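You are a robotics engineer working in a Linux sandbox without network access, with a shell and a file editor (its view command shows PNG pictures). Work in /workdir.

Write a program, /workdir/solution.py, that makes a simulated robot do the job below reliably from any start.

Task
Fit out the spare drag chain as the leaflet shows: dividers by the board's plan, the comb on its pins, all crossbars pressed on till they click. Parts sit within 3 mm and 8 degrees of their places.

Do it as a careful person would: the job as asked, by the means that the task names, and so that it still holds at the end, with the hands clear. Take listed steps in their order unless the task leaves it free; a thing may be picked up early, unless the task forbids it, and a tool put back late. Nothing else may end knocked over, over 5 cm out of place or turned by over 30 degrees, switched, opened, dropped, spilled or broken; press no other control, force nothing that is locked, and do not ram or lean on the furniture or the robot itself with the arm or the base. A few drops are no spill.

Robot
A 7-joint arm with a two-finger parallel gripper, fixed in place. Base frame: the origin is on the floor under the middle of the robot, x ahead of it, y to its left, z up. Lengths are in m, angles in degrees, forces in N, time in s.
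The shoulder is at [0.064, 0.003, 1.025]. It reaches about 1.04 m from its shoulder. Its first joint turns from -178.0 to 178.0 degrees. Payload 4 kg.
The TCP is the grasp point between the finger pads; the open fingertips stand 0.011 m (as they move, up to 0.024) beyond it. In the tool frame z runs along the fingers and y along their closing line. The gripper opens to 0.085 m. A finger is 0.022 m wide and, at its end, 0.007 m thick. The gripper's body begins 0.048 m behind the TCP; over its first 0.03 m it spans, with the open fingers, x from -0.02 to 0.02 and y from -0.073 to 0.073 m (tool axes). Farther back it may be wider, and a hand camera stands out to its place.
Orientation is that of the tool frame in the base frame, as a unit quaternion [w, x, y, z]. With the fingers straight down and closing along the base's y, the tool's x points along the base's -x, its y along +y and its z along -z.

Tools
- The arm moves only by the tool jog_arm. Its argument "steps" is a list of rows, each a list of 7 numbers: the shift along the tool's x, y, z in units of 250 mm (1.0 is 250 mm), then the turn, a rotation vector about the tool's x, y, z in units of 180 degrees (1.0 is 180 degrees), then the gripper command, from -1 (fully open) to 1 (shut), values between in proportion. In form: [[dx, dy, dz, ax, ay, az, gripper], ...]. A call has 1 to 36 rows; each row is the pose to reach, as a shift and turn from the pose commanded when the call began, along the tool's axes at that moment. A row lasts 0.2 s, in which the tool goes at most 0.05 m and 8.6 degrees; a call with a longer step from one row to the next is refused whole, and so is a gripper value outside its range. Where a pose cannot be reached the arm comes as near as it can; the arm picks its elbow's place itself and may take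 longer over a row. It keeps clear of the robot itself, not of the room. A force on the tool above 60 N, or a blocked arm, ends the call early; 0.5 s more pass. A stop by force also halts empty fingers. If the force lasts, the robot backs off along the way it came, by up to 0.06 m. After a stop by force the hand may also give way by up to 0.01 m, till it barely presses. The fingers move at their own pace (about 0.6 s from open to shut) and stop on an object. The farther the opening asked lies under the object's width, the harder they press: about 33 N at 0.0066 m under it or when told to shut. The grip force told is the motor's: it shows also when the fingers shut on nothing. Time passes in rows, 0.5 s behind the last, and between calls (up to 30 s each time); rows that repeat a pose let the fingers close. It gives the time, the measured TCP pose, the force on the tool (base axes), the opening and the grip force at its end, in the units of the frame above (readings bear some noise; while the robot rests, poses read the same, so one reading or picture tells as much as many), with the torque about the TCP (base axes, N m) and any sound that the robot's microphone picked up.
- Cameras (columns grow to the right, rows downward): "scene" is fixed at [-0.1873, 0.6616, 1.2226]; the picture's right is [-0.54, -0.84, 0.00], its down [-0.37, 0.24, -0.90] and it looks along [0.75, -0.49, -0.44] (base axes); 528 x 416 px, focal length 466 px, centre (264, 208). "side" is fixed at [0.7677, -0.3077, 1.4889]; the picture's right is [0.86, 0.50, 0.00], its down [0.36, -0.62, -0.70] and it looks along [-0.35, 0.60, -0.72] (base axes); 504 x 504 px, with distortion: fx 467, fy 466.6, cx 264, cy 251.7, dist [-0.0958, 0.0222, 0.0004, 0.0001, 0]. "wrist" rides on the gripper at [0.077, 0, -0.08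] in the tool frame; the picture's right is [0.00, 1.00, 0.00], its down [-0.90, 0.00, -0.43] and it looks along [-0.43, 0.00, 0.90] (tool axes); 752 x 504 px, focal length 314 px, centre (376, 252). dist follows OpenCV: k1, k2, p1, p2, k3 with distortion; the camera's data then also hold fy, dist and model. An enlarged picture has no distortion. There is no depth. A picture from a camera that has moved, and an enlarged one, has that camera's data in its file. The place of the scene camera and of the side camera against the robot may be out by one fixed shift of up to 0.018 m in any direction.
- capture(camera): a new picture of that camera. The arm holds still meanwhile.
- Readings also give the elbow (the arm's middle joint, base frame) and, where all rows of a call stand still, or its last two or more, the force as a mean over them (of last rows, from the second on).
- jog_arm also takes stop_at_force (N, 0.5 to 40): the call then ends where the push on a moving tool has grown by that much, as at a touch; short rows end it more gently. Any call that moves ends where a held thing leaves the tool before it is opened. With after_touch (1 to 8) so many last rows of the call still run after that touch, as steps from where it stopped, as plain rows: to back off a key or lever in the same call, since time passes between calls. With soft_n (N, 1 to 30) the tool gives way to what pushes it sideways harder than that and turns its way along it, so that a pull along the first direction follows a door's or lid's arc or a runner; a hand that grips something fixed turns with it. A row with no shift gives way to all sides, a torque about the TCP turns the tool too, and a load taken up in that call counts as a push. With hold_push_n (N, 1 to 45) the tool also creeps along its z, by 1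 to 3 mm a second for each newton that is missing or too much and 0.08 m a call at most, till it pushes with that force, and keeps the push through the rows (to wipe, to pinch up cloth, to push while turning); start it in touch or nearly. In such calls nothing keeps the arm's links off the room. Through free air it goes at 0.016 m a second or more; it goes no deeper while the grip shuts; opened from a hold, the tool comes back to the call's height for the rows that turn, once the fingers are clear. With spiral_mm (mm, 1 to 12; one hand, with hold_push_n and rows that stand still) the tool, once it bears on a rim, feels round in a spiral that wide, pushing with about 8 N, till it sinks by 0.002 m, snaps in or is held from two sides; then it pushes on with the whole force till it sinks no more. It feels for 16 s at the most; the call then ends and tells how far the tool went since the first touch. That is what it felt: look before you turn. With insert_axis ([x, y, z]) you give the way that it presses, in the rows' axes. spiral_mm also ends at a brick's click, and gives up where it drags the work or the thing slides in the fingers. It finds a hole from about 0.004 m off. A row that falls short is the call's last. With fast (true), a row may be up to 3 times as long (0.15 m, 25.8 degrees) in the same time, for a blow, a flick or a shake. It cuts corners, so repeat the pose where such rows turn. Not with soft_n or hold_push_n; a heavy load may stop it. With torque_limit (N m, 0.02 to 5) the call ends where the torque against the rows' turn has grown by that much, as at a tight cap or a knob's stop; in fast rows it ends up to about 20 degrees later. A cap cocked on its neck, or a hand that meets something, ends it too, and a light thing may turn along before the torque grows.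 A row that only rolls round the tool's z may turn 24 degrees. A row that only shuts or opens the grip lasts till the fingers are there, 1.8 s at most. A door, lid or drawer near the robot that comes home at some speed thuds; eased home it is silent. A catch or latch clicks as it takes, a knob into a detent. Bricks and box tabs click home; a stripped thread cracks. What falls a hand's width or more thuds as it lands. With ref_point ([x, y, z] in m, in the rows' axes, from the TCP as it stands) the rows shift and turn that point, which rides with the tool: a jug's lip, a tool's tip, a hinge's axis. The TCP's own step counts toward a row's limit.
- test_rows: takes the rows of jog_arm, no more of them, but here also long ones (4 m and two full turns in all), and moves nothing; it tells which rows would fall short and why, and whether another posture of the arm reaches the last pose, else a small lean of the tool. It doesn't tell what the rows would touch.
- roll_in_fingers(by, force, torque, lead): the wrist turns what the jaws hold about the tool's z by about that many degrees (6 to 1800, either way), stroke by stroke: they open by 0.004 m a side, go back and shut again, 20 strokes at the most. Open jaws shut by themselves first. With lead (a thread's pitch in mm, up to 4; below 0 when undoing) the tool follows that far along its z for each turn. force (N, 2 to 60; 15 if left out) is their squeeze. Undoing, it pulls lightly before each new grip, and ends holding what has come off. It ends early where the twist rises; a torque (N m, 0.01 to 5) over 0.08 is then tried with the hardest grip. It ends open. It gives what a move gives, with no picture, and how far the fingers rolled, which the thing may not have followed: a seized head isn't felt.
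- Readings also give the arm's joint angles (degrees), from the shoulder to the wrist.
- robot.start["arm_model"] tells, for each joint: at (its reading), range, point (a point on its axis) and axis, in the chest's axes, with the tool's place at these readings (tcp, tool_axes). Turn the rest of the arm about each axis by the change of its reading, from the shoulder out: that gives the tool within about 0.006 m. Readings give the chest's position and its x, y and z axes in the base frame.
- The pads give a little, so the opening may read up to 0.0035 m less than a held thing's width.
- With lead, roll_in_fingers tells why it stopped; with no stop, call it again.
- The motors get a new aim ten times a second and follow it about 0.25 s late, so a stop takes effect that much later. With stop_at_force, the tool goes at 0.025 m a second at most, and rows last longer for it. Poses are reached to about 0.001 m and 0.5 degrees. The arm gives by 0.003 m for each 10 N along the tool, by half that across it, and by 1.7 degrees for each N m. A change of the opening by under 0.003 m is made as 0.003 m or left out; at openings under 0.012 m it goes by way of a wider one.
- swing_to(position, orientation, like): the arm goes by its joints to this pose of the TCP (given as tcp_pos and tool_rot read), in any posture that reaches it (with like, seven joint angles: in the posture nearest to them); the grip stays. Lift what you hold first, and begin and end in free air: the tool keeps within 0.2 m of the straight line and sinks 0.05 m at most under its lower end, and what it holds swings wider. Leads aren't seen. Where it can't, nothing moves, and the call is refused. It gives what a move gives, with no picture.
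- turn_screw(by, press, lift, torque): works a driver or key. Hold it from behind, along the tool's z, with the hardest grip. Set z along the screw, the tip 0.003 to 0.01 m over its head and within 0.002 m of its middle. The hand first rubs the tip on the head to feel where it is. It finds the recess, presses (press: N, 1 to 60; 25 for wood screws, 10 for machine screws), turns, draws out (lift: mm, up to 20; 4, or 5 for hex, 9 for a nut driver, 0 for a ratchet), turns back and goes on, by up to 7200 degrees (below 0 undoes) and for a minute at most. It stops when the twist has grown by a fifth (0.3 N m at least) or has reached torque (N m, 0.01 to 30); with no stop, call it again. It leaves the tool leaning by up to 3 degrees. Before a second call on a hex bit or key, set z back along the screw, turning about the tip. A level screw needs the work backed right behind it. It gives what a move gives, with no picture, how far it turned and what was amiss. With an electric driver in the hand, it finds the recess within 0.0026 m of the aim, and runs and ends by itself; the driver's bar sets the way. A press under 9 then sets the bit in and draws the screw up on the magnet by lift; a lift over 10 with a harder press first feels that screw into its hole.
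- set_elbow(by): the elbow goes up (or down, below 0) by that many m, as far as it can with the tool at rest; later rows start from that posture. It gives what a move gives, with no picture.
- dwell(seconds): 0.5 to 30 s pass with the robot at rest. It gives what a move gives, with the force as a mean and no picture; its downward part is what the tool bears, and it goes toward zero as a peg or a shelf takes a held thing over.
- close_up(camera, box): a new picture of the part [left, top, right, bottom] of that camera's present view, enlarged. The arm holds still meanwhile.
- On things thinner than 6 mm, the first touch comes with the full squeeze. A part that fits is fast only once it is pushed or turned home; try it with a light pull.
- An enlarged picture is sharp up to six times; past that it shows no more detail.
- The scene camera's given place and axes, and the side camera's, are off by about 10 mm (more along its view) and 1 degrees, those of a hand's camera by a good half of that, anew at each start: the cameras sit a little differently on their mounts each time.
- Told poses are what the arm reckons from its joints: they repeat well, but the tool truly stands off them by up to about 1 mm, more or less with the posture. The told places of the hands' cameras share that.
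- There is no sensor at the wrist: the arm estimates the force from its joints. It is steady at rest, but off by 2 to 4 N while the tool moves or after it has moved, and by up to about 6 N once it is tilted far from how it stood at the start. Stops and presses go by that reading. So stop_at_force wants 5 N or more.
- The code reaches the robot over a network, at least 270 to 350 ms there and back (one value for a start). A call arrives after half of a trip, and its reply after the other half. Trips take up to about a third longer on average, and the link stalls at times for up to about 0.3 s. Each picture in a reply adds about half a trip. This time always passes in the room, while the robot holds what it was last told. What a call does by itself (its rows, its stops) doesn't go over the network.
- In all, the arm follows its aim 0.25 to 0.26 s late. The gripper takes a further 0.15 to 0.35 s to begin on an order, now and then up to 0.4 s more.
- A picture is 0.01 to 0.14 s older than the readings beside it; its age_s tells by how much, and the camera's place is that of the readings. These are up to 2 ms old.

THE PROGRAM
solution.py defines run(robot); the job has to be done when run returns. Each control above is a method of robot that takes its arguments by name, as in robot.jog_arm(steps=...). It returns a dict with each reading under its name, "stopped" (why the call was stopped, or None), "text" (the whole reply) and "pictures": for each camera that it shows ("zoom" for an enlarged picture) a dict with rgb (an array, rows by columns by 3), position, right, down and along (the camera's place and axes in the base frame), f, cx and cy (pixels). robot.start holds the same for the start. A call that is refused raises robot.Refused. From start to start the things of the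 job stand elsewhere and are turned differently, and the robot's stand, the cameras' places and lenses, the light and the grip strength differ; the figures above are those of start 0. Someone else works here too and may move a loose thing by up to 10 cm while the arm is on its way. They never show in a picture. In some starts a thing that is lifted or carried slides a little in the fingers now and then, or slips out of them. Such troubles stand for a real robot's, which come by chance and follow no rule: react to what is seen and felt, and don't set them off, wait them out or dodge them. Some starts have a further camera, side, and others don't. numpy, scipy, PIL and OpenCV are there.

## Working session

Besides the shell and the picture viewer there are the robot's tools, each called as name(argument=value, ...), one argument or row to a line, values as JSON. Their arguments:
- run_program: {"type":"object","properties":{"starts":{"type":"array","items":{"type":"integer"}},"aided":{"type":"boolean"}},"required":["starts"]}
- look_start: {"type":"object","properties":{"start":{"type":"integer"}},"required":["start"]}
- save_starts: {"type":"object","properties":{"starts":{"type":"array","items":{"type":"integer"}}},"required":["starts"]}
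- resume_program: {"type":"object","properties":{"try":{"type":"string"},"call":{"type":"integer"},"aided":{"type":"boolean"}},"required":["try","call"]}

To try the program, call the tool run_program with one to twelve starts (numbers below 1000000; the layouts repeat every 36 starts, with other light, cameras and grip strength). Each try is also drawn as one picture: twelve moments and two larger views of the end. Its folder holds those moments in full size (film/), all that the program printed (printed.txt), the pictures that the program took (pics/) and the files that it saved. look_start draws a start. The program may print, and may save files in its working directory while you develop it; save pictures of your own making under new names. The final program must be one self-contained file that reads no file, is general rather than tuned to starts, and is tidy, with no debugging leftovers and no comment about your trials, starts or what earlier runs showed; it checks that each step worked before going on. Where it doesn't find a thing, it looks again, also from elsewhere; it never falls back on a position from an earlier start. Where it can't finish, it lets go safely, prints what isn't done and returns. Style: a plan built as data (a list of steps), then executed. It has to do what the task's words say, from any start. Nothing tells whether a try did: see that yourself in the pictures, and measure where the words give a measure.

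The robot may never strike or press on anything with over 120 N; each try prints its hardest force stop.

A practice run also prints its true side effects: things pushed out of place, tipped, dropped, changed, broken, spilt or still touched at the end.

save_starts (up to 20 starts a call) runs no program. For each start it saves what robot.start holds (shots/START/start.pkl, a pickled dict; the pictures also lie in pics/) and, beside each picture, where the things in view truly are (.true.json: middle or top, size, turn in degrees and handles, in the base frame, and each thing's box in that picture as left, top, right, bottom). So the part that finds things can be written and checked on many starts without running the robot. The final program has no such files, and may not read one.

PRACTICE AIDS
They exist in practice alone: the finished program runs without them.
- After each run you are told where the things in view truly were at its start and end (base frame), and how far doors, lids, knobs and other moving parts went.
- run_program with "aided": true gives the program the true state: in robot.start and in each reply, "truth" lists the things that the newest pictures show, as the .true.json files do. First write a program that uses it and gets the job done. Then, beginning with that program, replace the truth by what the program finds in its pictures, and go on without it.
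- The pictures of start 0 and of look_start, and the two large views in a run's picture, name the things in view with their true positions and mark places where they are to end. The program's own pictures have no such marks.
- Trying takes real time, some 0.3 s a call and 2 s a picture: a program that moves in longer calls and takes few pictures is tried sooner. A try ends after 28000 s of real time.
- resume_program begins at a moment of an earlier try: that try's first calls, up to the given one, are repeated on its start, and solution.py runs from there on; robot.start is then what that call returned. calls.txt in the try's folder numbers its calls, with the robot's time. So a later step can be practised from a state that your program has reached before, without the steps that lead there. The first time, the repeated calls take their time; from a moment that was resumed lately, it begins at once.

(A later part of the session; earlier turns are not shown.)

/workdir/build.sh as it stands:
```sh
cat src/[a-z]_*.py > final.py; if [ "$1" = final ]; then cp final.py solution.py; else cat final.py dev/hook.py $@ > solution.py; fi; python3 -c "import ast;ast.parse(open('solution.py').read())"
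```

```bash
cd /workdir; cat src/h_bench* src/i_planner*
```

```text
# ---------------------------------------------------------------- moving about and looking

SEARCH_HEIGHT = 1110.0      # of the TCP, above all that stands on the bench
SURVEY_TARGETS = ((-190, -70), (30, 0), (250, -70), (270, 90))


class Bench:
    """What is known of the bench, and the moves and looks that keep it known."""

    def __init__(self, robot):
        self.robot, self.arm = robot, Arm(robot)
        self.start_view = View(robot.start['pictures']['wrist'])
        self.eye = self.arm.tool.inv() @ self.start_view.told
        self.mount, self.gains = Pose(), 1.0
        self.kit = self.leaflet = None
        self.loose = []
        self.fitted = {}
        self.held = self.grasp = None

    def others(self, part, kind=None):
        """The parts that lie on the bench or sit in the chain, apart from this one."""
        return [other for other in self.loose + list(self.fitted.values())
                if other not in (part, self.held) and kind in (None, other.kind)]

    def obstacles(self, part=None):
        return KIT_SOLIDS.at(self.kit) + solids_of(self.others(part))

    def clutter(self, part):
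        twins = solids_of(self.others(part, part.kind))
        if part.kind is DIVIDER:
            twins += YELLOWISH.at(self.kit)
        return Clutter(self.obstacles(part), twins.grown(1.5))

    def clearance(self, tool, solids, narrow, wide, load=np.empty((0, 3))):
        """How far the hand, with its fingers between these openings, stays from the solids and the leaflet."""
        points = tool(np.vstack([finger_points(narrow, wide), HAND_BODY, load]))
        leaflet = LEAFLET_ROOM.at(self.leaflet) if self.leaflet else ANY_LEAFLET_ROOM.at(self.kit)
        return min(solids.gap(points[points[:, 2] < self.kit.p[2] + 100]), leaflet.gap(points))

    def move(self, goal, pace, **options):
        arrived = self.arm.go(goal, pace, **options)
        self.check_hold()
        return arrived

    def way_to(self, goal):
        """Poses that lead up as far as is needed, across, and down to the goal."""
        arm, solids = self.arm, self.obstacles()
        narrow, wide = sorted((round(arm.width), round(self.grasp.width if self.held else arm.opening)))
        load = self.held.kind.solid(self.grasp.tool.inv()).surface(6.0) if self.held else np.empty((0, 3))
        best = (-np.inf, None, None)
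        for lift, back in product((0, 10, 20, 35, 50, 65, 80, 100, 130, 170), (0, 40)):
            level = min(arm.aim.p[2], goal.p[2]) + lift
            up, over = (Pose((*end.p[:2], max(end.p[2], level)) - back * self.kit.R[:, 1], end.R)
                        for end in (arm.aim, goal))
            if lift >= back:
                gap = min(self.clearance(pose, solids, narrow, wide, load) for pose in arm.path(up, over, 15.0))
                best = max(best, (min(gap, 12.0), up, over), key=lambda way: way[0])
                if gap >= 12:
                    break
        _, up, over = best
        return arm.path(arm.aim, up) + [up] + arm.path(up, over) + [over] + arm.path(over, goal, 25.0) + [goal]

    def travel(self, goal):
        for attempt in range(3):
            if not self.held and (self.arm.is_wound_up() or attempt == 2):
                self.swing_above(self.arm.bearing(self.arm.aim.p))
            arrived = self.arm.follow(self.way_to(goal))
            self.check_hold()
            if arrived:
                return
        raise Trouble('the arm did not get there')

    def rise(self, height):
        self.arm.go(Pose((*self.arm.aim.p[:2], max(self.arm.aim.p[2], height)), self.arm.aim.R), 25.0)

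    def swing_above(self, bearing, pitch=-10):
        """Take up the plain posture at this bearing, high over the bench."""
        arm, R = self.arm, turn('z', wrap(bearing))
        goal = Pose(arm.shoulder * (1, 1, 0) + R @ vec(480, 0, SEARCH_HEIGHT), R @ turn('y', pitch) @ DOWN)
        self.rise(SEARCH_HEIGHT)
        if arm.tool.p[2] < SEARCH_HEIGHT - 20:
            arm.go(Pose(goal.p, arm.aim.R), 25.0)
        arm.swing(goal)

    def check_hold(self):
        """Notice if the held part has gone; it will be looked for under the hand."""
        if self.held and self.arm.width < min(0.5 * self.grasp.width, 2 * self.held.kind.half.min() - 2):
            part, self.held = self.held, None
            pose = self.arm.tool @ self.grasp.tool.inv()
            part.pose, part.stray = Pose((*pose.p[:2], self.kit.p[2] + PLATE_Z), pose.R), True
            raise Trouble(f'a {part.kind.name} slipped out of the fingers')

    def picture(self, target=None, radius=None):
        """From where the hand stands: all that it sees, or enlarged to `radius` round the target."""
        whole = self.start_view
        middle, half = whole.size / 2, whole.size / 2
        if target is not None:
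            seen = (self.arm.tool @ self.eye @ self.mount).inv()(target)
            half = half * np.clip(radius * whole.f / seen[2] / half[1], 1 / 6, 1)
            middle = np.clip(whole.centre + whole.f * seen[:2] / seen[2], half, whole.size - half)
        reply = self.robot.close_up(camera='wrist', box=[*(middle - half).tolist(), *(middle + half).tolist()])
        width = max(self.arm.width, 0.0)
        return View(reply['pictures']['zoom'], self.mount, fingers(width, width).at(self.arm.tool), self.gains)

    def viewpoint(self, target, distance, sight, heading):
        """The tool pose from which the target is seen along `sight`, well above the fingertips."""
        line = self.eye.R @ unit(vec(0, -0.22, 1))
        R = turn('z', self.arm.bearing(target) + heading) @ DOWN
        for wanted in (-UP, sight):
            R = spin(turn_onto(R @ line, wanted)) @ R
        return Pose(target - distance * sight - R @ self.eye.p, R)

    def look(self, target, distance, slant, radius=None, heading=None):
        """Picture the target from above, moved aside by `slant` times the distance if the arm can."""
        heading = self.arm.heading(self.arm.aim) if heading is None else heading
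        outward = turn('z', self.arm.bearing(target))[:, 0]
        options = []
        for side, inward, farther in product(range(-120, 121, 15), (0, 0.2, 0.4, 0.7, -0.2, -0.4), (0, 40)):
            tool = self.viewpoint(target, distance + farther, unit(inward * outward - slant - UP), side)
            strain = self.arm.strain(tool)
            if strain < 0.9:
                options.append((3 * strain ** 2 + 5 * abs(inward) + abs(side - heading) / 100 + farther / 40, tool))
        solids = self.obstacles()
        for _, tool in sorted(options, key=lambda option: option[0]):
            if self.clearance(tool, solids, 0, FULL_OPENING) > 15:
                self.travel(tool)
                return self.picture(target, radius) if radius else self.picture()
        raise Trouble('there is no place to look from')

    def two_views(self, pose, radius):
        """Close pictures of a part from either side, a little toward its ends."""
        slant = turn('z', azimuth(pose.R[:, 0])) @ vec(0.2, 0.33, 0)
        if (self.arm.tool(self.eye.p) - pose.p) @ slant < 0:
            slant = -slant
        return [self.look(pose.p, 190.0, side * slant, radius) for side in (1, -1)]

    def spot_board(self, first):
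        """Look down from high up, at this bearing and then to its sides, till the board shows."""
        for offset, pitch in product((0, 40, -40, 80, -80), (-10, -35)):
            self.swing_above(first + offset, pitch)
            view = self.picture()
            height = self.kit.p[2] if self.kit else BENCH_HEIGHT
            score, kit = spot_kit(view, vec(*view.camera.p[:2], height), 500)
            if score > 0.55:
                return kit
        raise Trouble('the board is not to be seen')

    def label_views(self):
        """Pictures of the plan from four sides, and the kit frame as each of them shows it."""
        views, frames = [], []
        outward = turn('z', self.arm.bearing(self.kit.p))[:, 0]
        for u, heading, slant in ((-30, 0, -0.1), (40, 75, 0.1), (110, 0, 0.3), (40, -75, -0.3)):
            views.append(self.look(self.kit((u, -85, 0)), 240.0, slant * outward, 140.0, heading))
            turns = [self.kit @ Pose(R=turn('z', yaw)) for yaw in range(-2, 3)]
            frames.append(match_pattern(views[-1], KIT_PATTERN, (-70, 150, -150, -35), turns, (25, 25), 1.0)[1])
        return views, frames

    def wide_views(self):
        return [self.look(self.kit((u, v, 0)), 380.0, np.zeros(3), heading=0) for u, v in SURVEY_TARGETS]

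    def locate_board(self, bearing):
        """Fit the kit frame, and the hand camera's mount with it, to pictures of the labels.

        Gives the close and the wide pictures."""
        for _ in range(3):
            self.kit = self.spot_board(bearing)
            close, frames = self.label_views()
            kit, mount, shares = fit_labels(close, frames, self.mount)
            if np.median(shares) > 0.5:
                self.kit, self.mount = kit, mount
                wide = self.wide_views()
                self.kit, self.mount, _ = fit_labels(close + wide, [kit] * len(close + wide), mount)
                self.gains = white_balance(wide, self.kit)
                for view in close + wide:
                    view.gains = self.gains
                return close, wide
        raise Trouble("the board's labels cannot be made out")

    def locate_leaflet(self):
        """Until it is found, the hand keeps out of all the room in which it may stand."""
        for u in (0, 120, -120):
            view = self.look(self.kit((u, 280, 100)), 420.0, -0.6 * self.kit.R[:, 1], heading=0)
            score, leaflet = spot_leaflet(view, self.kit)
            if score > 0.33:
                self.leaflet = leaflet
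                break

    def follow_board(self):
        """See whether the board has moved; if so find it again, and move what it carries with it."""
        before = self.kit
        view = self.look(before((40, -85, 0)), 240.0, np.zeros(3), 140.0)
        kit, _, shares = fit_labels([view], [before], self.mount)
        if shares[0] < 0.4 or np.linalg.norm((kit.p - before.p)[:2]) > 1.5 or misalignment(kit, before) > 0.6:
            self.locate_board(self.arm.bearing(before.p))
            for part in self.others(None):
                if Solids.spanning([(*BOARD, 0, 100)]).at(before).gap(part.pose.p[None]) < 0:
                    part.pose = self.kit @ before.inv() @ part.pose

    def survey(self, kind, views, stray=False):
        """Add the parts of this kind that the views show to the loose ones, unless they are known."""
        for guesses in spot_parts(kind, views, self.kit, SURROUNDINGS):
            part, known = Part(kind, guesses[0], stray), self.others(None, kind)
            if not is_claimed(part.pose, known, views):
                part.pose, merit = best_fit(kind, guesses, views, self.clutter(part))
                if merit > 0.5 and is_solid(kind, part.pose, views) and not is_claimed(part.pose, known, views):
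                    self.loose.append(part)

    def inspect(self, part):
        """Measure a loose part's pose from close by; False if it is not there."""
        kind, others = part.kind, self.others(part, part.kind)
        margin = 70 if part.stray else 22
        for _ in range(4):
            views = self.two_views(part.pose, kind.half[0] + margin)
            u, v, _ = self.kit.inv()(part.pose.p)
            places = spot_parts(kind, views, self.kit, (u - 100, u + 100, v - 100, v + 100))
            guesses = [part.pose] + next((place for place in places if not is_claimed(place[0], others, views)), [])
            pose, merit = best_fit(kind, guesses, views, self.clutter(part))
            if merit < 0.4 or not is_solid(kind, pose, views):
                return False
            shift, part.pose = np.linalg.norm(pose.p - part.pose.p), levelled(kind, pose)
            if shift < 15 and merit > 0.6 and margin == 22:
                if kind is CROSSBAR:
                    self.find_ribs(part, views)
                return True
            margin = 22
        return False

    def find_ribs(self, bar, views):
        """Turn a crossbar's frame so that z points out of its ribbed face."""
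        for side in (1, -1, 0):
            for pose in (bar.pose, bar.pose @ FLIP):
                ribs = ribs_seen(pose, views)
                if ribs is not None:
                    bar.pose = pose if ribs > 3 else pose @ FLIP
                    return
            if side:
                face = unit(np.cross(bar.pose.R[:, 0], UP))
                toward_robot = np.sign(face @ (self.arm.shoulder - bar.pose.p))
                views = [self.look(bar.pose.p, 190.0, 0.8 * side * toward_robot * face, 55.0)]


# ---------------------------------------------------------------- choosing a move

MAX_LEAN = 62.0             # of the hand when it turns a part over
SEATING_LEAN = 32.0         # of the hand over the chain
MAKESHIFTS = list(product((0, 12, -12, 24, -24), (0, 1, -1)))       # skews and sides of a grasp
RELAY_COST, TURN_COST = 3.0, 12.0
CHAIN_ROOM = Solids.spanning([(*PLATE, 0, 100)])
FREE_PATCHES = ((-125, -85), (215, -80), (225, 10), (235, 90), (260, -90), (-125, -110), (40, -85))


@dataclass
class Move:
    """A part is gripped so and brought to `goal`, a pose in the base frame, in the seat."""
    cost: float
    grasp: Grasp = None
    seat: Seat = None
    goal: Pose = None


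class Planner(Bench):
    """Weighs grasps and places by the hand's lean, the arm's strain and the firmness of the grip."""

    def effort(self, tool):
        strain = self.arm.strain(tool)
        return (lean_of(tool) / 25) ** 2 + 3 * strain ** 2 if strain < 1 else np.inf

    def backed_off(self, kind, grasp, pose, solids, opening):
        """The grasp, drawn back till the hand is clear with the part at this pose; None if it never is."""
        def is_clear(grasp):
            return self.clearance(pose @ grasp.tool, solids, grasp.width, opening) > 1.2

        if is_clear(grasp):
            return grasp
        for step in (16, 8, 4, 2, 1, 0.5):
            trial = grasp.drawn_back(step)
            if pad_area(kind, trial) >= 6 and not is_clear(trial):
                grasp = trial
        grasp = grasp.drawn_back(0.5)
        return grasp if pad_area(kind, grasp) >= 6 else None

    def best_move(self, part, seats, max_lean, ceiling=80.0, makeshift=(), start=None):
        """The cheapest grasp that works both where the part lies and at one of the (seat, cost) pairs."""
        kind, start = part.kind, start or part.pose
        standing = [other for other in self.others(part, DIVIDER) if abs(other.pose.R[2, 1]) < 0.5]
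        solids = self.obstacles(part) + solids_of(standing).grown(vec(0, 4, 4))     # they tip at a touch
        goals = [(seat, self.kit @ seat.pose @ way, cost) for seat, cost in seats for way in kind.ways]
        grasps = [(cost + self.effort(start @ grasp.tool), grasp)
                  for grasp, cost in all_grasps(kind, *makeshift) if lean_of(start @ grasp.tool) < MAX_LEAN]
        best = Move(ceiling)
        for cost, grasp in sorted(grasps, key=lambda option: option[0]):
            tool = start @ grasp.tool
            cost += 6 * sum(np.linalg.norm(tool.p - miss.p) < 15 and misalignment(tool, miss) < 20
                            for miss in part.misses)
            grasp = cost < best.cost and self.backed_off(kind, grasp, start, solids, grasp.opening)
            if not grasp:
                continue
            least = cost + frailty(kind, grasp)
            for seat, goal, extra in goals:
                if least + extra < best.cost and -goal.R[2] @ grasp.tool.R[:, 2] > np.cos(np.radians(max_lean)):
                    effort = self.effort(goal @ grasp.tool)
                    final = (least + extra + effort < best.cost
                             and self.backed_off(kind, grasp, goal, solids, grasp.release))
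                    if final and cost + extra + effort + frailty(kind, final) < best.cost:
                        best = Move(cost + extra + effort + frailty(kind, final), final, seat, goal)
        return best

    def free_patches(self, part):
        """The two patches of the board that have the most room for the part."""
        solids, reach = solids_of(self.others(part)), part.kind.half[0] + 8
        ring = np.array([turn('z', angle) @ vec(radius, 0, 5)
                         for angle, radius in product(range(0, 360, 20), (0, reach / 2, reach))])
        return sorted(FREE_PATCHES, key=lambda patch: -min(solids.gap(self.kit(ring + (*patch, 0))), 20))[:2]

    def free_holders(self, part):
        solids = solids_of(self.others(part))
        return [seat for seat in HOLDER_SEATS if solids.gap(self.kit((*seat.pose.p[:2], 5))[None]) > 20]

    def on_board(self, part, roll):
        """Seats on the free patches in which the part is rolled so far about its length."""
        turns = [turn('z', yaw) @ turn('x', roll) for yaw in range(0, 360, 30)]
        return [Seat(part.kind, Pose((*patch, part.kind.height(R)), R))
                for patch, R in product(self.free_patches(part), turns)]

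    def turning_effort(self, seat):
        """What it will take to pick a part up from this seat for a quarter turn toward upright."""
        pose, efforts = self.kit @ seat.pose, []
        for sign, lean in product((1, -1), (-45, 45)):
            y, z = sign * pose.R[:, 0], spin(lean * pose.R[:, 0]) @ -UP
            if z @ pose.R[:, 2] < 0 or pose.R[2, 2] < -0.7:
                efforts.append(self.effort(Pose(pose.p, np.column_stack([np.cross(y, z), y, z]))))
        return min(efforts)

    def places_for_divider(self, part):
        """A divider is stood in a holder or on the board. One that lies flat is first laid on top of
        a holder, where slanting fingers have room to reach its edges."""
        holders = self.free_holders(part)
        upright = [(seat, RELAY_COST) for seat in holders] + [(seat, 2 * RELAY_COST) for seat in self.on_board(part, 0)]
        places = list(upright)
        for holder in holders if abs(part.pose.R[2, 2]) < 0.9 else []:
            top = Seat(DIVIDER, Pose((*holder.pose.p[:2], HOLDER_Z + DIVIDER.half[1]), ACROSS @ turn('x', 90)))
            ahead = self.best_move(part, upright, MAX_LEAN, 35.0, start=self.kit @ top.pose)
            if ahead.grasp or part.stray:
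                places.append((top, RELAY_COST + ahead.cost))
        return places

    def resting_places(self, part):
        """Where to lay the part down, as it lies or a quarter turn nearer to upright, and at what cost.

        Each move that it has had makes the next one without a turn dearer."""
        if part.kind is DIVIDER:
            return self.places_for_divider(part)
        roll, places = 90 * round(angle_between(part.pose.R[:, 2], UP) / 90), []
        for end, short in [(roll, 0)] + [(roll - 90, short) for short in part.kind.short_by if roll]:
            for seat, settled in zip(self.on_board(part, end + short), self.on_board(part, end)):
                ahead = end and end / 90 * TURN_COST + self.turning_effort(settled)
                places.append((seat, RELAY_COST * (1 + 2 * part.moves * (end == roll)) + short / 12 + ahead))
        return places

    def choose_part(self, seat):
        """Strays come first, above all those in the chain. A seat close by a neighbour needs an
        upright hand, and so a part in easy reach."""
        crowded = solids_of(self.fitted.values()).gap(self.kit(seat.pose.p)[None]) < 25

        def rank(part):
            in_chain = CHAIN_ROOM.at(self.kit).gap(part.pose.p[None]) < 0
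            distance = np.linalg.norm(part.pose.p - self.arm.shoulder)
            return (not in_chain, part.failures // 2, not part.stray,
                    distance if crowded or part.kind is not DIVIDER else -distance)

        return min((part for part in self.loose if part.kind is seat.kind), key=rank, default=None)

    def choose_move(self, part, seat):
        """Straight into the seat, or else to a place from which that is easier."""
        move = self.best_move(part, [(seat, 0.0)], SEATING_LEAN)
        if not move.grasp or move.cost > 2 * RELAY_COST and (part.stray or not part.laid_out):
            places = self.resting_places(part)
            for makeshift in MAKESHIFTS:
                detour = self.best_move(part, places, MAX_LEAN, move.cost, makeshift)
                move = detour if detour.grasp else move
                if move.grasp and pad_area(part.kind, move.grasp) >= 35:
                    break
        if not move.grasp:
            raise Trouble(f'the {part.kind.name} cannot be gripped where it lies')
        return move
```

```bash
cd /workdir; cat src/j_job* src/z_run*; cat dev/hook.py dev/drop.py dev/dropdiv.py dev/rec.py
```

```text
# ---------------------------------------------------------------- handling the parts

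MAX_MOVES = 12              # for one seat
MAX_PRESS = 34.0            # N
FEEL_ROUND = ((0, 0), (0, 1.8), (0, -1.8), (1.8, 0), (-1.8, 0), (0, 0), (0, 3.6), (0, -3.6))


def way_out(tool):
    """Upward, in the plane of the pads."""
    return unit(UP - tool.R[2, 1] * tool.R[:, 1])


class Job(Planner):
    """The steps of the job. Each one checks its result and raises Trouble if it cannot get it."""

    def __init__(self, robot):
        super().__init__(robot)
        self.clicks_at_pick = 0

    # -- single moves

    def pick(self, part, move):
        arm, kind, grasp = self.arm, part.kind, move.grasp
        tool, height = part.pose @ grasp.tool, 2 * kind.height(part.pose.R)
        above = tool.shifted((height + 22) * way_out(tool))
        arm.opening = grasp.opening
        self.travel(above)
        view = self.picture(part.pose.p, kind.half[0] + 15)
        pose, merit = fit_pose(kind, part.pose, [view], self.clutter(part), (1, 1, 0.3, 0.5, 0.5, 1), (2.5, 1.5))
        if merit < 0.3:
            raise Trouble(f'the {kind.name} is no longer where it was')
        shift = (pose.p - part.pose.p) * (1, 1, 0)
        tool = tool.shifted(shift)
        arm.settle_at(tool.shifted((height + 3) * way_out(tool)), 15.0)
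        if height < 6:
            tool = tool.shifted(-(1.2 + min(0.6 * len(part.misses), 1.8)) * UP)     # right down beside a flat divider
        arm.go(tool, 5.0, stop_at_force=9)
        reached = np.linalg.norm(arm.tool.p - tool.p) < 2.5
        if reached:
            arm.set_opening(0.0)
        if not reached or not max(2.0, grasp.width - 3.6) < arm.width < grasp.width + 3.5:
            arm.set_opening(grasp.opening)
            arm.go(above, 15.0)
            part.misses.append(tool)
            raise Trouble(f'the fingers did not get hold of the {kind.name}')
        self.held, self.grasp = part, replace(grasp, tool=part.pose.shifted(shift).inv() @ tool)
        self.clicks_at_pick = arm.clicks
        self.move(arm.aim.shifted(22 * UP), 8.0)

    def measure_slide(self):
        """See whether the part, which is held upright, has slid down in the fingers.

        One picture cannot tell a small slide from an error of the outline; the push takes that up."""
        part, believed = self.held, self.arm.tool @ self.grasp.tool.inv()
        view = self.picture(believed.p, part.kind.half[0] + 14)
        slack = (0.7, 0.7, 20, 0.3, 0.3, 0.3)
        pose, _ = fit_pose(part.kind, believed, [view], self.clutter(part), slack, (8, 5, 3, 2))
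        slide = believed.p[2] - pose.p[2]
        if slide > 2.8:
            self.grasp = replace(self.grasp, tool=believed.shifted((1 - slide) * UP).inv() @ self.arm.tool)

    def release(self):
        arm, part = self.arm, self.held
        arm.follow([arm.tool])
        part.pose, self.held = arm.tool @ self.grasp.tool.inv(), None
        arm.set_opening(self.grasp.release)
        arm.go(arm.aim.shifted(40 * way_out(arm.tool)), 12.0)

    def place(self, seat, goal):
        """Lower the held part into the seat, feeling round if it lands on the rim, and let go.

        It is in when it reaches the seat's height, or has sunk well below where it touched before."""
        arm, part, rim = self.arm, self.held, 0.0
        self.travel((goal @ self.grasp.tool).shifted((seat.depth + 14 if seat.depth else 35) * UP))
        for offset in FEEL_ROUND:
            if seat.depth:
                self.measure_slide()
            tool = (goal @ self.grasp.tool).shifted(self.kit.R @ vec(*offset, 0))
            if seat.depth and abs(arm.width - self.grasp.width) > 4:
                raise Trouble(f'the {part.kind.name} has turned in the fingers')
            clear = arm.settle_at(tool.shifted((seat.depth + 4) * UP), 5.0, stop_at_force=12)
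            self.check_hold()
            if clear:
                self.move(tool.shifted(-3.5 * UP), 2.0, pushing=True, stop_at_force=9)
            if not seat.depth or arm.tool.p[2] < tool.p[2] + np.clip(rim - 0.7 * seat.depth - tool.p[2], 3.0, 8.0):
                part.moves = 1 if part.stray else part.moves + 1
                part.stray, part.laid_out, part.misses = False, seat.pose.R[2, 2] > 0.8, []
                return self.release()
            rim = max(rim, arm.tool.p[2])
            self.move(tool.shifted((seat.depth + 14) * UP), 10.0)
        raise Trouble(f'the {part.kind.name} does not go into its place')

    def stand_in_holder(self):
        self.move(self.arm.aim.shifted(25 * UP), 10.0)
        if self.held.kind is DIVIDER:
            goals = [(seat, self.kit @ seat.pose @ way) for seat in self.free_holders(self.held) for way in DIVIDER.ways]
            for seat, goal in sorted(goals, key=lambda option: self.effort(option[1] @ self.grasp.tool))[:1]:
                tool, width = goal @ self.grasp.tool, self.grasp.width
                if lean_of(tool) < MAX_LEAN and self.clearance(tool, self.obstacles(), width, width) > 0:
                    self.place(seat, goal)

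    def lay_on_board(self):
        part, pose = self.held, self.arm.tool @ self.grasp.tool.inv()
        tool = self.arm.tool.shifted(self.kit((*self.free_patches(part)[0], part.kind.height(pose.R))) - pose.p)
        self.travel(tool.shifted(25 * UP))
        self.move(tool.shifted(-10 * UP), 4.0, pushing=True, stop_at_force=8)
        self.release()

    def set_down(self):
        """Empty the hand gently: a divider goes into a free holder if it can, all else onto the board."""
        part = self.held
        for way in (self.stand_in_holder, self.lay_on_board, self.release):
            if self.held:
                with suppress(Trouble):
                    way()
                part.stray = True

    def fetch(self, seat):
        """The loose part that is to go into the seat, freshly measured."""
        kind = seat.kind
        for _ in range(4):
            part = self.choose_part(seat)
            if part and self.inspect(part):
                return part
            if part:
                self.loose.remove(part)
            self.follow_board()
            self.survey(kind, self.wide_views(), stray=True)
        raise Trouble(f'no loose {kind.name} is to be seen')

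    def sits_in(self, part, seat):
        """A divider that leans by a few degrees goes on tipping, so it is held to a closer limit."""
        goal = self.kit @ seat.pose
        angle = min(misalignment(part.pose, goal @ way) for way in part.kind.ways)
        return np.linalg.norm(part.pose.p - goal.p) < 2.5 and angle < (4.5 if part.kind is DIVIDER else 6.5)

    def is_seen_in(self, seat):
        part, goal = self.fitted[seat], self.kit @ seat.pose
        views = self.two_views(goal, part.kind.half[0] + 15)
        part.pose, merit = fit_pose(part.kind, goal, views, self.clutter(part), (3, 3, 3, 5, 5, 5), (4, 3, 2, 1.2))
        return merit > 0.5 and self.sits_in(part, seat)

    def confirm(self, seat):
        """Look at the part in this seat; unless it sits right, it counts as loose again."""
        if seat in self.fitted and not self.is_seen_in(seat):
            self.fitted[seat].stray = True
            self.loose.append(self.fitted.pop(seat))
        return seat in self.fitted

    def count_in(self, part, seat):
        self.loose.remove(part)
        self.fitted[seat] = part

    def bring(self, part, seat):
        """Make one move with the part toward the seat."""
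        move = self.choose_move(part, seat)
        self.pick(part, move)
        self.place(move.seat, move.goal)
        if move.seat is seat:
            self.count_in(part, seat)

    def press_on(self, bar):
        """Push a crossbar down with the shut fingertips, harder step by step; gives whether it clicked."""
        arm = self.arm
        top = bar.pose.p + (CROSSBAR.half[2] + tip_reach(0)) * UP
        tools = [Pose(top, self.kit.R @ turn('z', yaw) @ DOWN) for yaw in (0, 90, 180, 270)]
        tool = min((tool for tool in tools if self.clearance(tool, Solids([]), 0, 0) > 0), default=tools[3],
                   key=lambda tool: self.effort(tool) + abs(arm.heading(tool) - arm.heading(arm.aim)) / 200)
        arm.opening = 0.0
        self.travel(tool.shifted(15 * UP))
        arm.settle_at(tool.shifted(4 * UP), 10.0)
        at_rest = arm.force[2]
        for depth in np.arange(8.0, 27.0, 2.5):
            if arm.clicks > self.clicks_at_pick or arm.force[2] - at_rest > MAX_PRESS:
                break
            arm.go(tool.shifted(-depth * UP), 3.0, pushing=True)
        arm.go(tool.shifted(25 * UP), 8.0)
        return arm.clicks > self.clicks_at_pick

    # -- the steps

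    def get_bearings(self):
        """Find the board, the leaflet and the parts; gives the cells of the plan that take a divider."""
        hints = [spot_kit(View(picture), vec(300, 0, BENCH_HEIGHT), 750)
                 for picture in self.robot.start['pictures'].values()]
        score, hint = max(hints, key=lambda hint: hint[0])
        close, wide = self.locate_board(self.arm.bearing(hint((40, -80, 0)) if score > 0.5 else self.arm.tool.p))
        self.loose = [Part(DIVIDER, self.kit @ seat.pose, laid_out=True) for seat in HOLDER_SEATS]
        for kind in (COMB, CROSSBAR):
            self.survey(kind, wide)
        self.locate_leaflet()
        for _ in range(4):
            cells = read_cells(close, self.kit)
            if marked_cells(cells):
                return marked_cells(cells)
            self.uncover([cell for cell in CELLS if cells[cell] is None])
            close, _ = self.label_views()
        raise Trouble("the board's plan cannot be read")

    def uncover(self, cells):
        """Lay aside the part that hides these cells of the plan."""
        points = self.kit([(CELL_U[link], CELL_V[row], 0) for link, row in cells] or [(0, 0, 0)])
        part = min(self.loose, key=lambda part: solids_of([part]).gap(points))
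        if cells and solids_of([part]).gap(points) < 10 and self.inspect(part):
            move = self.best_move(part, self.resting_places(part), MAX_LEAN)
            if move.grasp:
                with suppress(Trouble):
                    self.pick(part, move)
                    self.place(move.seat, move.goal)
                self.set_down()

    def fit(self, seat):
        """See to it that a part sits right in the seat."""
        reason = f'the {seat.kind.name} will not sit right'
        for _ in range(MAX_MOVES):
            if self.confirm(seat):
                return
            part = self.fetch(seat)
            if self.sits_in(part, seat):
                return self.count_in(part, seat)
            try:
                self.bring(part, seat)
            except Trouble as trouble:
                reason = trouble
                print(f'Trying again: {trouble}.')
                part.failures += 1
                self.set_down()
                self.follow_board()
        if not self.confirm(seat):
            raise Trouble(reason)

    def press(self, seat):
        """Press the crossbar in this seat till it clicks; if it will not, lay it in afresh."""
        for _ in range(3):
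            bar = self.fitted[seat]
            if self.press_on(bar):
                return
            print('Trying again: the crossbar did not click.')
            self.follow_board()
            self.loose.append(self.fitted.pop(seat))
            bar.stray = True
            with suppress(Trouble):
                if self.inspect(bar):
                    self.bring(bar, seat)
            self.set_down()
            self.fit(seat)
        raise Trouble('the crossbar does not click')

    def check(self, seat):
        if not self.is_seen_in(seat):
            self.follow_board()
            if not self.is_seen_in(seat):
                raise Trouble(f'a {seat.kind.name} is not seen to be in its place')

    def finish(self):
        """Leave the hand empty and well above the work."""
        with suppress(self.robot.Refused):
            self.set_down()
        self.rise(self.kit.p[2] + 180 if self.kit else SEARCH_HEIGHT)


# ---------------------------------------------------------------- the plan

@dataclass
class Step:
    text: str
    action: object
    seat: Seat


def make_plan(cells):
    """The leaflet's steps, in its order, for the cells that the board's plan marks."""
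    dividers = {(link, row): f"divider in link {link + 1}, {('near', 'far')[row]} slot" for link, row in cells}
    plan = [Step(text, Job.fit, SLOT_SEATS[cell]) for cell, text in dividers.items()]
    plan.append(Step('comb on its pins', Job.fit, COMB_SEAT))
    for link, seat in enumerate(NOTCH_SEATS):
        plan += [Step(f'{text}, checked before it is covered', Job.fit, SLOT_SEATS[cell])
                 for cell, text in dividers.items() if cell[0] == link]
        plan.append(Step(f'crossbar laid on link {link + 1}', Job.fit, seat))
        plan.append(Step(f'crossbar of link {link + 1} pressed till it clicks', Job.press, seat))
    plan.append(Step('comb checked', Job.fit, COMB_SEAT))
    plan += [Step(f'crossbar of link {link + 1} checked', Job.check, seat) for link, seat in enumerate(NOTCH_SEATS)]
    return plan


def run(robot):
    job, plan = Job(robot), None
    try:
        plan = make_plan(job.get_bearings())
        while plan:
            plan[0].action(job, plan[0].seat)
            plan.pop(0)
        print('The drag chain is fitted out.')
    except (Trouble, robot.Refused) as trouble:
        print(f'Stopped: {trouble}. Not done:', '; '.join(step.text for step in plan) if plan else 'everything')
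    job.finish()


# ======== development logging (not part of the final program)
import pickle as _pk, time as _tm, traceback as _tb
_LOG = open('log.txt', 'w'); _JL = open('joints.txt', 'w'); _VIEWS = []; _J = [None]; _T = [0.0]; _N = [0]; _TRUTH = []
np.set_printoptions(suppress=True, linewidth=200, precision=2)
def _log(*a): print(f'[{_N[0]} {_T[0]:.0f}s]', *a, file=_LOG, flush=True)
def _d(pose):
    j = _J[0]; q = j.kit.inv() @ pose if j and j.kit else pose
    return f'{q.p.round(1)} yaw {azimuth(q.R[:,0]):.1f} pitch {np.degrees(np.arcsin(np.clip(q.R[2,0],-1,1))):.1f} roll {azimuth(q.R[2,::-1]):.1f}'
def _tr(kind, p):
    c = [t for t in _TRUTH if kind.name in t['name']]
    if not c: return ''
    t = min(c, key=lambda t: np.linalg.norm(1000 * np.array(t['centre']) - p)); k = _J[0].kit
    return f" |true-est {((1000*np.array(t['centre'])-p)@k.R).round(1)} yaw {wrap(t['yaw']-azimuth(k.R[:,0])):.0f} tilt {t['tilt']}"
class _Robot:
    def __init__(s, r): s._r = r; s.start = r.start; s.Refused = r.Refused
    def __getattr__(s, n):
        f = getattr(s._r, n)
        def g(**k):
            o = f(**k); _N[0] += 1; _T[0] = o.get('time_s', _T[0]); s.last = o
            if 'truth' in o and n == 'close_up': _TRUTH[:] = o['truth']
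            if o.get('stopped') or 'out of reach' in o['text'] or o.get('heard'):
                _log('  !', n, o.get('stopped'), 'REACH' if 'out of reach' in o['text'] else '', o.get('heard'), 'F', np.round(o.get('contact_force'), 1), 'w', o.get('width'), 'J', np.round(o.get('joint angles')))
            if 'joint angles' in o and n != 'close_up': print(_N[0], n, np.round(o['joint angles']).astype(int), np.round(o['tcp_pos'], 3), np.round(o['elbow'], 2), file=_JL, flush=True)
            return o
        return g
def _wrap(owner, name, after=None, before=None):
    f = getattr(owner, name) if owner else globals()[name]
    def g(*a, **k):
        m = before(*a, **k) if before else None
        r = f(*a, **k)
        if after: after(r, m, *a, **k)
        return r
    setattr(owner, name, g) if owner else globals().__setitem__(name, g)
def _pp(p): return (p.p, p.R)
def _pic(v, m, j, *a, **k):
    v.n = _N[0]
    _VIEWS.append(dict(n=_N[0], tool=_pp(j.arm.tool), width=j.arm.width, mount=_pp(j.mount), kit=j.kit and _pp(j.kit), truth=list(_TRUTH)))
_CALLS = []
def _fit(r, m, kind, guess, views, clutter, *a):
    _CALLS.append(dict(kind=kind.name, guess=_pp(guess), views=[v.n for v in views], solids=[(_pp(p), h) for p, h in clutter.solids.boxes], twins=[(_pp(p), h) for p, h in clutter.twins.boxes], args=a, pose=_pp(r[0]), merit=r[1], by=_tb.extract_stack()[-3].name))
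    if _CALLS[-1]['by'] in ('pick', 'measure_slide', 'is_seen_in'):
        q = guess.inv() @ r[0]
        _log('   ', _CALLS[-1]['by'], kind.name, q.p.round(1), rotvec_of(q.R).round(1), f'merit {r[1]:.2f}', _tr(kind, r[0].p))
_wrap(Bench, 'picture', _pic); _wrap(None, 'fit_pose', _fit)
_wrap(None, 'fit_labels', lambda r, m, *a: _log('labels', r[0].p.round(1), round(azimuth(r[0].R[:, 0]), 2), r[1].p.round(1), rotvec_of(r[1].R), np.round(r[2], 2)))
_wrap(None, 'read_cells', lambda r, m, *a: _log('cells', ''.join({True: 'Y', False: '.', None: '?'}[v] for v in r.values())))
_wrap(Bench, 'survey', lambda r, m, j, kind, v, **k: [_log('  survey', p.kind.name, _d(p.pose), _tr(p.kind, p.pose.p)) for p in j.loose if p.kind is kind])
_wrap(Bench, 'inspect', lambda r, m, j, p: _log('inspect', r, p.kind.name, _d(p.pose), np.array([c['merit'] for c in _CALLS[m:]]), _tr(p.kind, p.pose.p)), lambda *a: len(_CALLS))
def _cg(r, m, j, p, seat):
    g, goal = r.grasp, r.goal; a, b = p.pose @ g.tool, goal @ g.tool
    _log(f'    grasp cost {r.cost:.1f} w {g.width}/{g.opening} pad {pad_area(p.kind, g)} lean {lean_of(a):.0f}/{lean_of(b):.0f} head {j.arm.heading(a):.0f}/{j.arm.heading(b):.0f} strain {j.arm.strain(a):.1f}/{j.arm.strain(b):.1f} to {_d(goal)} cpu {_tm.process_time() - m:.1f}')
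_wrap(Job, 'choose_move', _cg, lambda *a: _tm.process_time())
_wrap(Job, 'pick', lambda r, m, j, *a: _log('    picked w', j.arm.width, 'J', np.round(j.robot.last['joint angles'])))
_wrap(Arm, 'set_opening', lambda r, m, arm, o: o == 0 and _log('    shut', round(arm.width, 1), _d(arm.tool @ Pose((0, 0, tip_reach(max(arm.width, 0)))))))
def _go(r, m, arm, goal, *a, **k):
    if k.get('pushing'): _log('    push: over aim', ((arm.tool.p - goal.p) @ _J[0].kit.R).round(1), 'F', (arm.force @ _J[0].kit.R).round(1))
_wrap(Arm, 'go', _go)
_wrap(Job, '__init__', lambda r, m, j, *a: _J.__setitem__(0, j))
_wrap(Trouble, '__init__', lambda r, m, t, *a: _log('TROUBLE', *a))
_wrap(None, 'spot_leaflet', lambda r, m, v, kit: _log('leaflet', round(r[0], 2), r[1].p.round(), round(azimuth(r[1].R[:, 0]), 1), _d(r[1])))
_wrap(None, 'ribs_seen', lambda r, m, *a: _log('    ribs', r and round(r, 1)))
for _n in ('fit', 'press'): _wrap(Job, _n, None, lambda j, seat, _n=_n: _log('STEP', _n, seat.kind.name, seat.pose.p.round()))
_run = run
def run(robot):
    try: _run(_Robot(robot))
    finally:
        _log('end cpu', round(_tm.process_time()))
        _pk.dump((_VIEWS, _CALLS), open('dev.pkl', 'wb'))

# ---- dev only: let go of parts on the way, to practise the recovery
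_RNG = np.random.default_rng(); _ARM = [False]; _DROPS = [0]
_P = dict(divider=0.0, comb=0.0, crossbar=0.0); _MAXD = 6; _UPTO = None
def _armed(r, m, j, part, move):
    _ARM[0] = _DROPS[0] < _MAXD and part.failures == 0 and _RNG.random() < _P[part.kind.name]
_wrap(Job, 'pick', _armed)
_follow = Arm.follow
def _f(arm, poses, pushing=False, **o):
    if not (_ARM[0] and _J[0].held and len(poses) > 5): return _follow(arm, poses, pushing, **o)
    _ARM[0] = False; _DROPS[0] += 1
    k = int(_RNG.integers(1, min(len(poses) - 2, 25))); chunk = poses[:k + 4]
    steps = [arm.aim.inv() @ p for p in chunk]; g = float(np.clip(1 - 2 * (arm.width + 8) / 85, -1, 1))
    rows = [[*(s.p / 250).tolist(), *(rotvec_of(s.R) / 180).tolist(), 1.0 if i < k else g] for i, s in enumerate(steps)]
    arm.read(arm.robot.jog_arm(steps=rows)); arm.aim = arm.tool
    _follow(arm, [arm.tool.shifted(z * UP) for z in (15, 30, 30)]) if False else None
    arm.opening = arm.width; _follow(arm, [arm.tool.shifted(15 * UP), arm.tool.shifted(30 * UP)])
    arm.set_opening(0.0); _log('FORCED DROP row', k, 'of', len(poses), _d(arm.tool))
    return False
Arm.follow = _f
_mp = make_plan
def make_plan(cells): return _UPTO(_mp(cells)) if _UPTO else _mp(cells)
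_P['divider'] = 0.7; _MAXD = 4; _UPTO = lambda p: p[:6]
import sys,glob,re
for d in sorted(sum((glob.glob(f'runs/{a}_start*') or glob.glob(f'runs/{a}') for a in sys.argv[1:]),[])):
    print('==',d); on=False
    for l in open(d+'/log.txt'):
        l=l.rstrip()
        if 'STEP' in l: on=False
        if 'TROUBLE' in l or 'FORCED' in l or 'inspect False' in l: on=True
        if on and re.search('TROUBLE|FORCED|inspect|grasp cost|survey|REACH|is_seen',l) and 'slipped' not in l or 'end cpu' in l:
            l=re.sub(r'\s+',' ',l); l=re.sub(r' \[[\d. ]+\] \|',' |',l); l=re.sub(r' strain.*? to',' to',l); l=re.sub(r' cpu [\d.]+$','',l) if 'end' not in l else l
            l=re.sub(r'(\d)\.\d?(?=[ \]])',r'\1',l) if 'merit' not in l else l
            print(l[:150])
```

```bash
cd /workdir; sh build.sh dev/drop.py dev/dropdiv.py; cat dev/t20.py
```

```text
exec(open('dev/off.py').read())
def P(j,u,v,z,yaw,pitch,roll): return j.kit@Pose((u,v,z),turn('z',yaw)@turn('y',-pitch)@turn('x',roll))
def tr(j,p,seat,n=4):
    for _ in range(n):
        t=time.time()
        try: r=j.choose_move(p,seat)
        except Trouble as e: print('   ',e,round(time.time()-t,1)); return
        print('   ',show(j,p,r),round(time.time()-t,1))
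        if r.seat is seat: return
        p.pose=r.goal; p.stray=False; p.laid_out=r.seat.pose.R[2,2]>0.8; p.moves+=1
def divs(j,keep):
    j.loose=[p for p in j.loose if p.kind is not DIVIDER]+[Part(DIVIDER,j.kit@HOLDER_SEATS[k].pose,laid_out=True) for k in keep]
j=offline(17); j.loose=[]
j.leaflet=j.kit@Pose((-79.6,198.4,-9),turn('z',-6)@LEAFLET_SLOPE)
p=Part(CROSSBAR,P(j,224.4,167.7,0.7,152,-5.9,12.8),stray=True); j.loose=[p]; print('17'); tr(j,p,NOTCH_SEATS[5])
j=offline(7); divs(j,[1,4,5]); p=Part(DIVIDER,P(j,-98,66,35.7,0,0,0),stray=True); j.loose.append(p)
for c in ((0,0),(0,1)): j.fitted[SLOT_SEATS[c]]=Part(DIVIDER,j.kit@SLOT_SEATS[c].pose)
print('7'); tr(j,p,SLOT_SEATS[2,1])
j=offline(9); divs(j,[0,1,2,4,5]); p=Part(DIVIDER,P(j,-241.1,101.3,7.9,80,-19.8,84.6),stray=True); j.loose.append(p); print('9'); tr(j,p,SLOT_SEATS[0,0])
j=offline(3); divs(j,[1]); p=Part(DIVIDER,P(j,-261,19,8,176,-1,109),stray=True); j.loose.append(p); print('3'); tr(j,p,SLOT_SEATS[2,1])
```

run_program(
  starts=[3,7,9,17],
  aided=true,
)

```text
start 3: the program ran to its end; ended at 539 s after 186 calls; force stops 0; side effects: none; picture: runs/024_start3/film.png
truly, at the start (base frame, m): yellow divider middle [0.407, 0.626, 0.764], turned -45.0 degrees; yellow divider middle [0.371, 0.661, 0.764], turned -45.0 degrees; yellow divider middle [0.346, 0.566, 0.764], turned -45.0 degrees; yellow divider middle [0.311, 0.601, 0.764], turned -45.0 degrees; yellow divider middle [0.286, 0.506, 0.764], turned -45.0 degrees; yellow divider middle [0.251, 0.541, 0.764], turned -45.0 degrees; strain relief comb middle [0.254, 0.402, 0.753], turned 54.0 degrees; blue crossbar middle [0.689, 0.315, 0.754], turned -45.0 degrees; blue crossbar middle [0.718, 0.286, 0.754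], turned -45.0 degrees; blue crossbar middle [0.776, 0.214, 0.751], turned 52.0 degrees; blue crossbar middle [0.56, 0.253, 0.754], turned -169.0 degrees; blue crossbar middle [0.567, 0.132, 0.754], turned -51.0 degrees; blue crossbar middle [0.655, 0.184, 0.754], turned -98.0 degrees
truly, at the end (base frame, m): yellow divider middle [0.407, 0.626, 0.764], turned -45.0 degrees; yellow divider middle [0.447, 0.487, 0.771], turned 44.0 degrees; yellow divider middle [0.346, 0.566, 0.764], turned -45.0 degrees; yellow divider middle [0.311, 0.601, 0.764], turned -45.0 degrees; yellow divider middle [0.286, 0.506, 0.764], turned -45.0 degrees; yellow divider middle [0.251, 0.541, 0.764], turned -45.0 degrees; strain relief comb middle [0.254, 0.402, 0.753], turned 54.0 degrees; blue crossbar middle [0.689, 0.315, 0.754], turned -45.0 degrees; blue crossbar middle [0.718, 0.286, 0.754], turned -45.0 degrees; blue crossbar middle [0.776, 0.214, 0.751], turned 52.0 degrees; blue crossbar middle [0.56, 0.253, 0.754], turned -169.0 degrees; blue crossbar middle [0.567, 0.132, 0.754], turned -51.0 degrees; blue crossbar middle [0.655, 0.184, 0.754], turned -98.0 degrees; chain kit board middle [0.495, 0.41, 0.748], turned -45.0 degrees; spare drag chain middle [0.523, 0.438, 0.775], turned -45.0 degrees; chain leaflet middle [0.74, 0.657, 0.873], turned -60.0 degrees
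Trying again: a divider slipped out of the fingers.
Trying again: the divider cannot be gripped where it lies.
Trying again: the divider cannot be gripped where it lies.
Trying again: the divider cannot be gripped where it lies.
Trying again: the divider cannot be gripped where it lies.
Trying again: the divider cannot be gripped where it lies.
Trying again: the divider cannot be gripped where it lies.
Trying again: the divider cannot be gripped where it lies.
Trying again: the divider cannot be gripped where it lies.
Trying again: the divider cannot be gripped where it lies.
Trying again: the divider cannot be gripped where it lies.
Trying again: the divider cannot be gripped where it lies.
Stopped: the divider cannot be gripped where it lies. Not done: divider in link 1, near slot; divider in link 1, far slot; divider in link 3, far slot; divider in link 4, near slot; divider in link 6, near slot; divider in link 6, far slot

start 7: the program ran to its end; ended at 571 s after 175 calls; force stops 0; side effects: none; picture: runs/024_start7/film.png
truly, at the start (base frame, m): yellow divider middle [0.336, 0.484, 0.764], turned -45.0 degrees; yellow divider middle [0.301, 0.52, 0.764], turned -45.0 degrees; yellow divider middle [0.276, 0.424, 0.764], turned -45.0 degrees; yellow divider middle [0.24, 0.46, 0.764], turned -45.0 degrees; yellow divider middle [0.216, 0.364, 0.764], turned -45.0 degrees; yellow divider middle [0.18, 0.4, 0.764], turned -45.0 degrees; strain relief comb middle [0.247, 0.303, 0.762], turned 128.0 degrees; blue crossbar middle [0.619, 0.173, 0.754], turned -45.0 degrees; blue crossbar middle [0.702, 0.206, 0.754], turned -101.0 degrees; blue crossbar middle [0.789, 0.133, 0.745], turned -34.0 degrees; blue crossbar middle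 [0.527, 0.081, 0.754], turned -45.0 degrees; blue crossbar middle [0.555, 0.053, 0.754], turned -45.0 degrees; blue crossbar middle [0.679, 0.043, 0.745], turned -42.0 degrees; green hose plug middle [0.786, 0.071, 0.747], turned -45.0 degrees; green hose plug middle [0.818, 0.039, 0.747], turned -45.0 degrees; red hose plug middle [0.849, 0.008, 0.747], turned -45.0 degrees
truly, at the end (base frame, m): yellow divider middle [0.336, 0.484, 0.764], turned -45.0 degrees; yellow divider middle [0.368, 0.366, 0.778], turned -45.0 degrees; yellow divider middle [0.276, 0.424, 0.764], turned -45.0 degrees; yellow divider middle [0.24, 0.46, 0.764], turned -45.0 degrees; yellow divider middle [0.372, 0.399, 0.771], turned 35.0 degrees; yellow divider middle [0.18, 0.4, 0.764], turned -45.0 degrees; strain relief comb middle [0.247, 0.303, 0.762], turned 128.0 degrees; blue crossbar middle [0.619, 0.173, 0.754], turned -45.0 degrees; blue crossbar middle [0.702, 0.206, 0.754], turned -101.0 degrees; blue crossbar middle [0.789, 0.133, 0.745], turned -34.0 degrees; blue crossbar middle [0.527, 0.081, 0.754], turned -45.0 degrees; blue crossbar middle [0.555, 0.053, 0.754], turned -45.0 degrees; blue crossbar middle [0.679, 0.043, 0.745], turned -42.0 degrees; spare drag chain middle [0.453, 0.297, 0.775], turned -45.0 degrees; chain kit board middle [0.424, 0.269, 0.748], turned -45.0 degrees; chain leaflet middle [0.593, 0.473, 0.873], turned -45.0 degrees
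Trying again: a divider slipped out of the fingers.
Trying again: the divider cannot be gripped where it lies.
Trying again: the divider cannot be gripped where it lies.
Trying again: the divider cannot be gripped where it lies.
Trying again: the divider cannot be gripped where it lies.
Trying again: the divider cannot be gripped where it lies.
Trying again: the divider cannot be gripped where it lies.
Trying again: the divider cannot be gripped where it lies.
Trying again: the divider cannot be gripped where it lies.
Trying again: the divider cannot be gripped where it lies.
Trying again: the divider cannot be gripped where it lies.
Trying again: the divider cannot be gripped where it lies.
Stopped: the divider cannot be gripped where it lies. Not done: divider in link 1, far slot; divider in link 3, far slot; divider in link 4, near slot; divider in link 6, near slot; divider in link 6, far slot

start 9: the program ran to its end; ended at 850 s after 404 calls; force stops 0; side effects: none; picture: runs/024_start9/film.png
truly, at the start (base frame, m): yellow divider middle [0.23, 0.661, 0.764], turned -45.0 degrees; yellow divider middle [0.194, 0.696, 0.764], turned -45.0 degrees; yellow divider middle [0.17, 0.601, 0.764], turned -45.0 degrees; yellow divider middle [0.134, 0.636, 0.764], turned -45.0 degrees; yellow divider middle [0.11, 0.541, 0.764], turned -45.0 degrees; yellow divider middle [0.074, 0.576, 0.764], turned -45.0 degrees; strain relief comb middle [0.175, 0.351, 0.758], turned -173.0 degrees; blue crossbar middle [0.513, 0.35, 0.754], turned -45.0 degrees; blue crossbar middle [0.615, 0.403, 0.745], turned -134.0 degrees; blue crossbar middle [0.598, 0.283, 0.754], turned -171.0 degrees; blue crossbar middle [0.389, 0.277, 0.754],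 turned 59.0 degrees; blue crossbar middle [0.449, 0.23, 0.754], turned -45.0 degrees; blue crossbar middle [0.496, 0.216, 0.754], turned -45.0 degrees; spare drag chain middle [0.346, 0.474, 0.775], turned -45.0 degrees; chain kit board middle [0.318, 0.445, 0.748], turned -45.0 degrees; green hose plug middle [0.68, 0.248, 0.747], turned -45.0 degrees
truly, at the end (base frame, m): yellow divider middle [0.339, 0.497, 0.778], turned -45.0 degrees; yellow divider middle [0.262, 0.543, 0.778], turned -45.0 degrees; yellow divider middle [0.416, 0.389, 0.778], turned -45.0 degrees; yellow divider middle [0.354, 0.451, 0.778], turned -45.0 degrees; yellow divider middle [0.277, 0.559, 0.778], turned -44.0 degrees; yellow divider middle [0.431, 0.404, 0.778], turned 135.0 degrees; strain relief comb middle [0.175, 0.351, 0.758], turned -173.0 degrees; blue crossbar middle [0.513, 0.35, 0.754], turned -45.0 degrees; blue crossbar middle [0.615, 0.403, 0.745], turned -134.0 degrees; blue crossbar middle [0.598, 0.283, 0.754], turned -172.0 degrees; blue crossbar middle [0.389, 0.277, 0.754], turned 59.0 degrees; blue crossbar middle [0.449, 0.23, 0.754], turned -45.0 degrees; blue crossbar middle [0.496, 0.216, 0.754], turned -45.0 degrees; spare drag chain middle [0.347, 0.474, 0.775], turned -45.0 degrees; chain kit board middle [0.318, 0.446, 0.748], turned -45.0 degrees; chain leaflet middle [0.457, 0.756, 0.873], turned -50.0 degrees
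Trying again: a divider slipped out of the fingers.
Trying again: a divider slipped out of the fingers.
Trying again: a divider slipped out of the fingers.
Trying again: a divider slipped out of the fingers.
Trying again: the divider is no longer where it was.
The drag chain is fitted out.

start 17: the program ran to its end; ended at 943 s after 422 calls; force stops 0; side effects: none; picture: runs/024_start17/film.png
truly, at the start (base frame, m): yellow divider middle [0.371, 0.59, 0.764], turned -45.0 degrees; yellow divider middle [0.336, 0.626, 0.764], turned -45.0 degrees; yellow divider middle [0.311, 0.53, 0.764], turned -45.0 degrees; yellow divider middle [0.276, 0.566, 0.764], turned -45.0 degrees; yellow divider middle [0.251, 0.47, 0.764], turned -45.0 degrees; yellow divider middle [0.216, 0.506, 0.764], turned -45.0 degrees; strain relief comb middle [0.332, 0.357, 0.762], turned 141.0 degrees; blue crossbar middle [0.636, 0.25, 0.754], turned -77.0 degrees; blue crossbar middle [0.76, 0.319, 0.751], turned -11.0 degrees; blue crossbar middle [0.757, 0.205, 0.751], turned 10.0 degrees; blue crossbar middle [0.562, 0.187, 0.754], turned -45.0 degrees; blue crossbar middle [0.59, 0.159, 0.754], turned -45.0 degrees; blue crossbar middle [0.628, 0.109, 0.754], turned 0.0 degrees; chain kit board middle [0.46, 0.375, 0.748], turned -45.0 degrees; spare drag chain middle [0.488, 0.403, 0.775], turned -45.0 degrees; green hose plug middle [0.821, 0.177, 0.747], turned -45.0 degrees
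truly, at the end (base frame, m): yellow divider middle [0.481, 0.426, 0.778], turned -45.0 degrees; yellow divider middle [0.404, 0.472, 0.778], turned -45.0 degrees; yellow divider middle [0.573, 0.333, 0.778], turned 135.0 degrees; yellow divider middle [0.557, 0.318, 0.778], turned -45.0 degrees; yellow divider middle [0.419, 0.487, 0.778], turned -45.0 degrees; yellow divider middle [0.496, 0.38, 0.778], turned -45.0 degrees; strain relief comb middle [0.332, 0.357, 0.762], turned 141.0 degrees; blue crossbar middle [0.636, 0.25, 0.754], turned -77.0 degrees; blue crossbar middle [0.761, 0.319, 0.751], turned -11.0 degrees; blue crossbar middle [0.758, 0.205, 0.751], turned 10.0 degrees; blue crossbar middle [0.562, 0.187, 0.754], turned -45.0 degrees; blue crossbar middle [0.59, 0.159, 0.754], turned -45.0 degrees; blue crossbar middle [0.628, 0.109, 0.754], turned 0.0 degrees; spare drag chain middle [0.488, 0.403, 0.775], turned -45.0 degrees; chain kit board middle [0.46, 0.375, 0.748], turned -45.0 degrees; green hose plug middle [0.821, 0.177, 0.747], turned -45.0 degrees
Trying again: a divider slipped out of the fingers.
Trying again: a divider slipped out of the fingers.
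Trying again: a divider slipped out of the fingers.
Trying again: a divider slipped out of the fingers.
Trying again: the fingers did not get hold of the divider.
The drag chain is fitted out.
```

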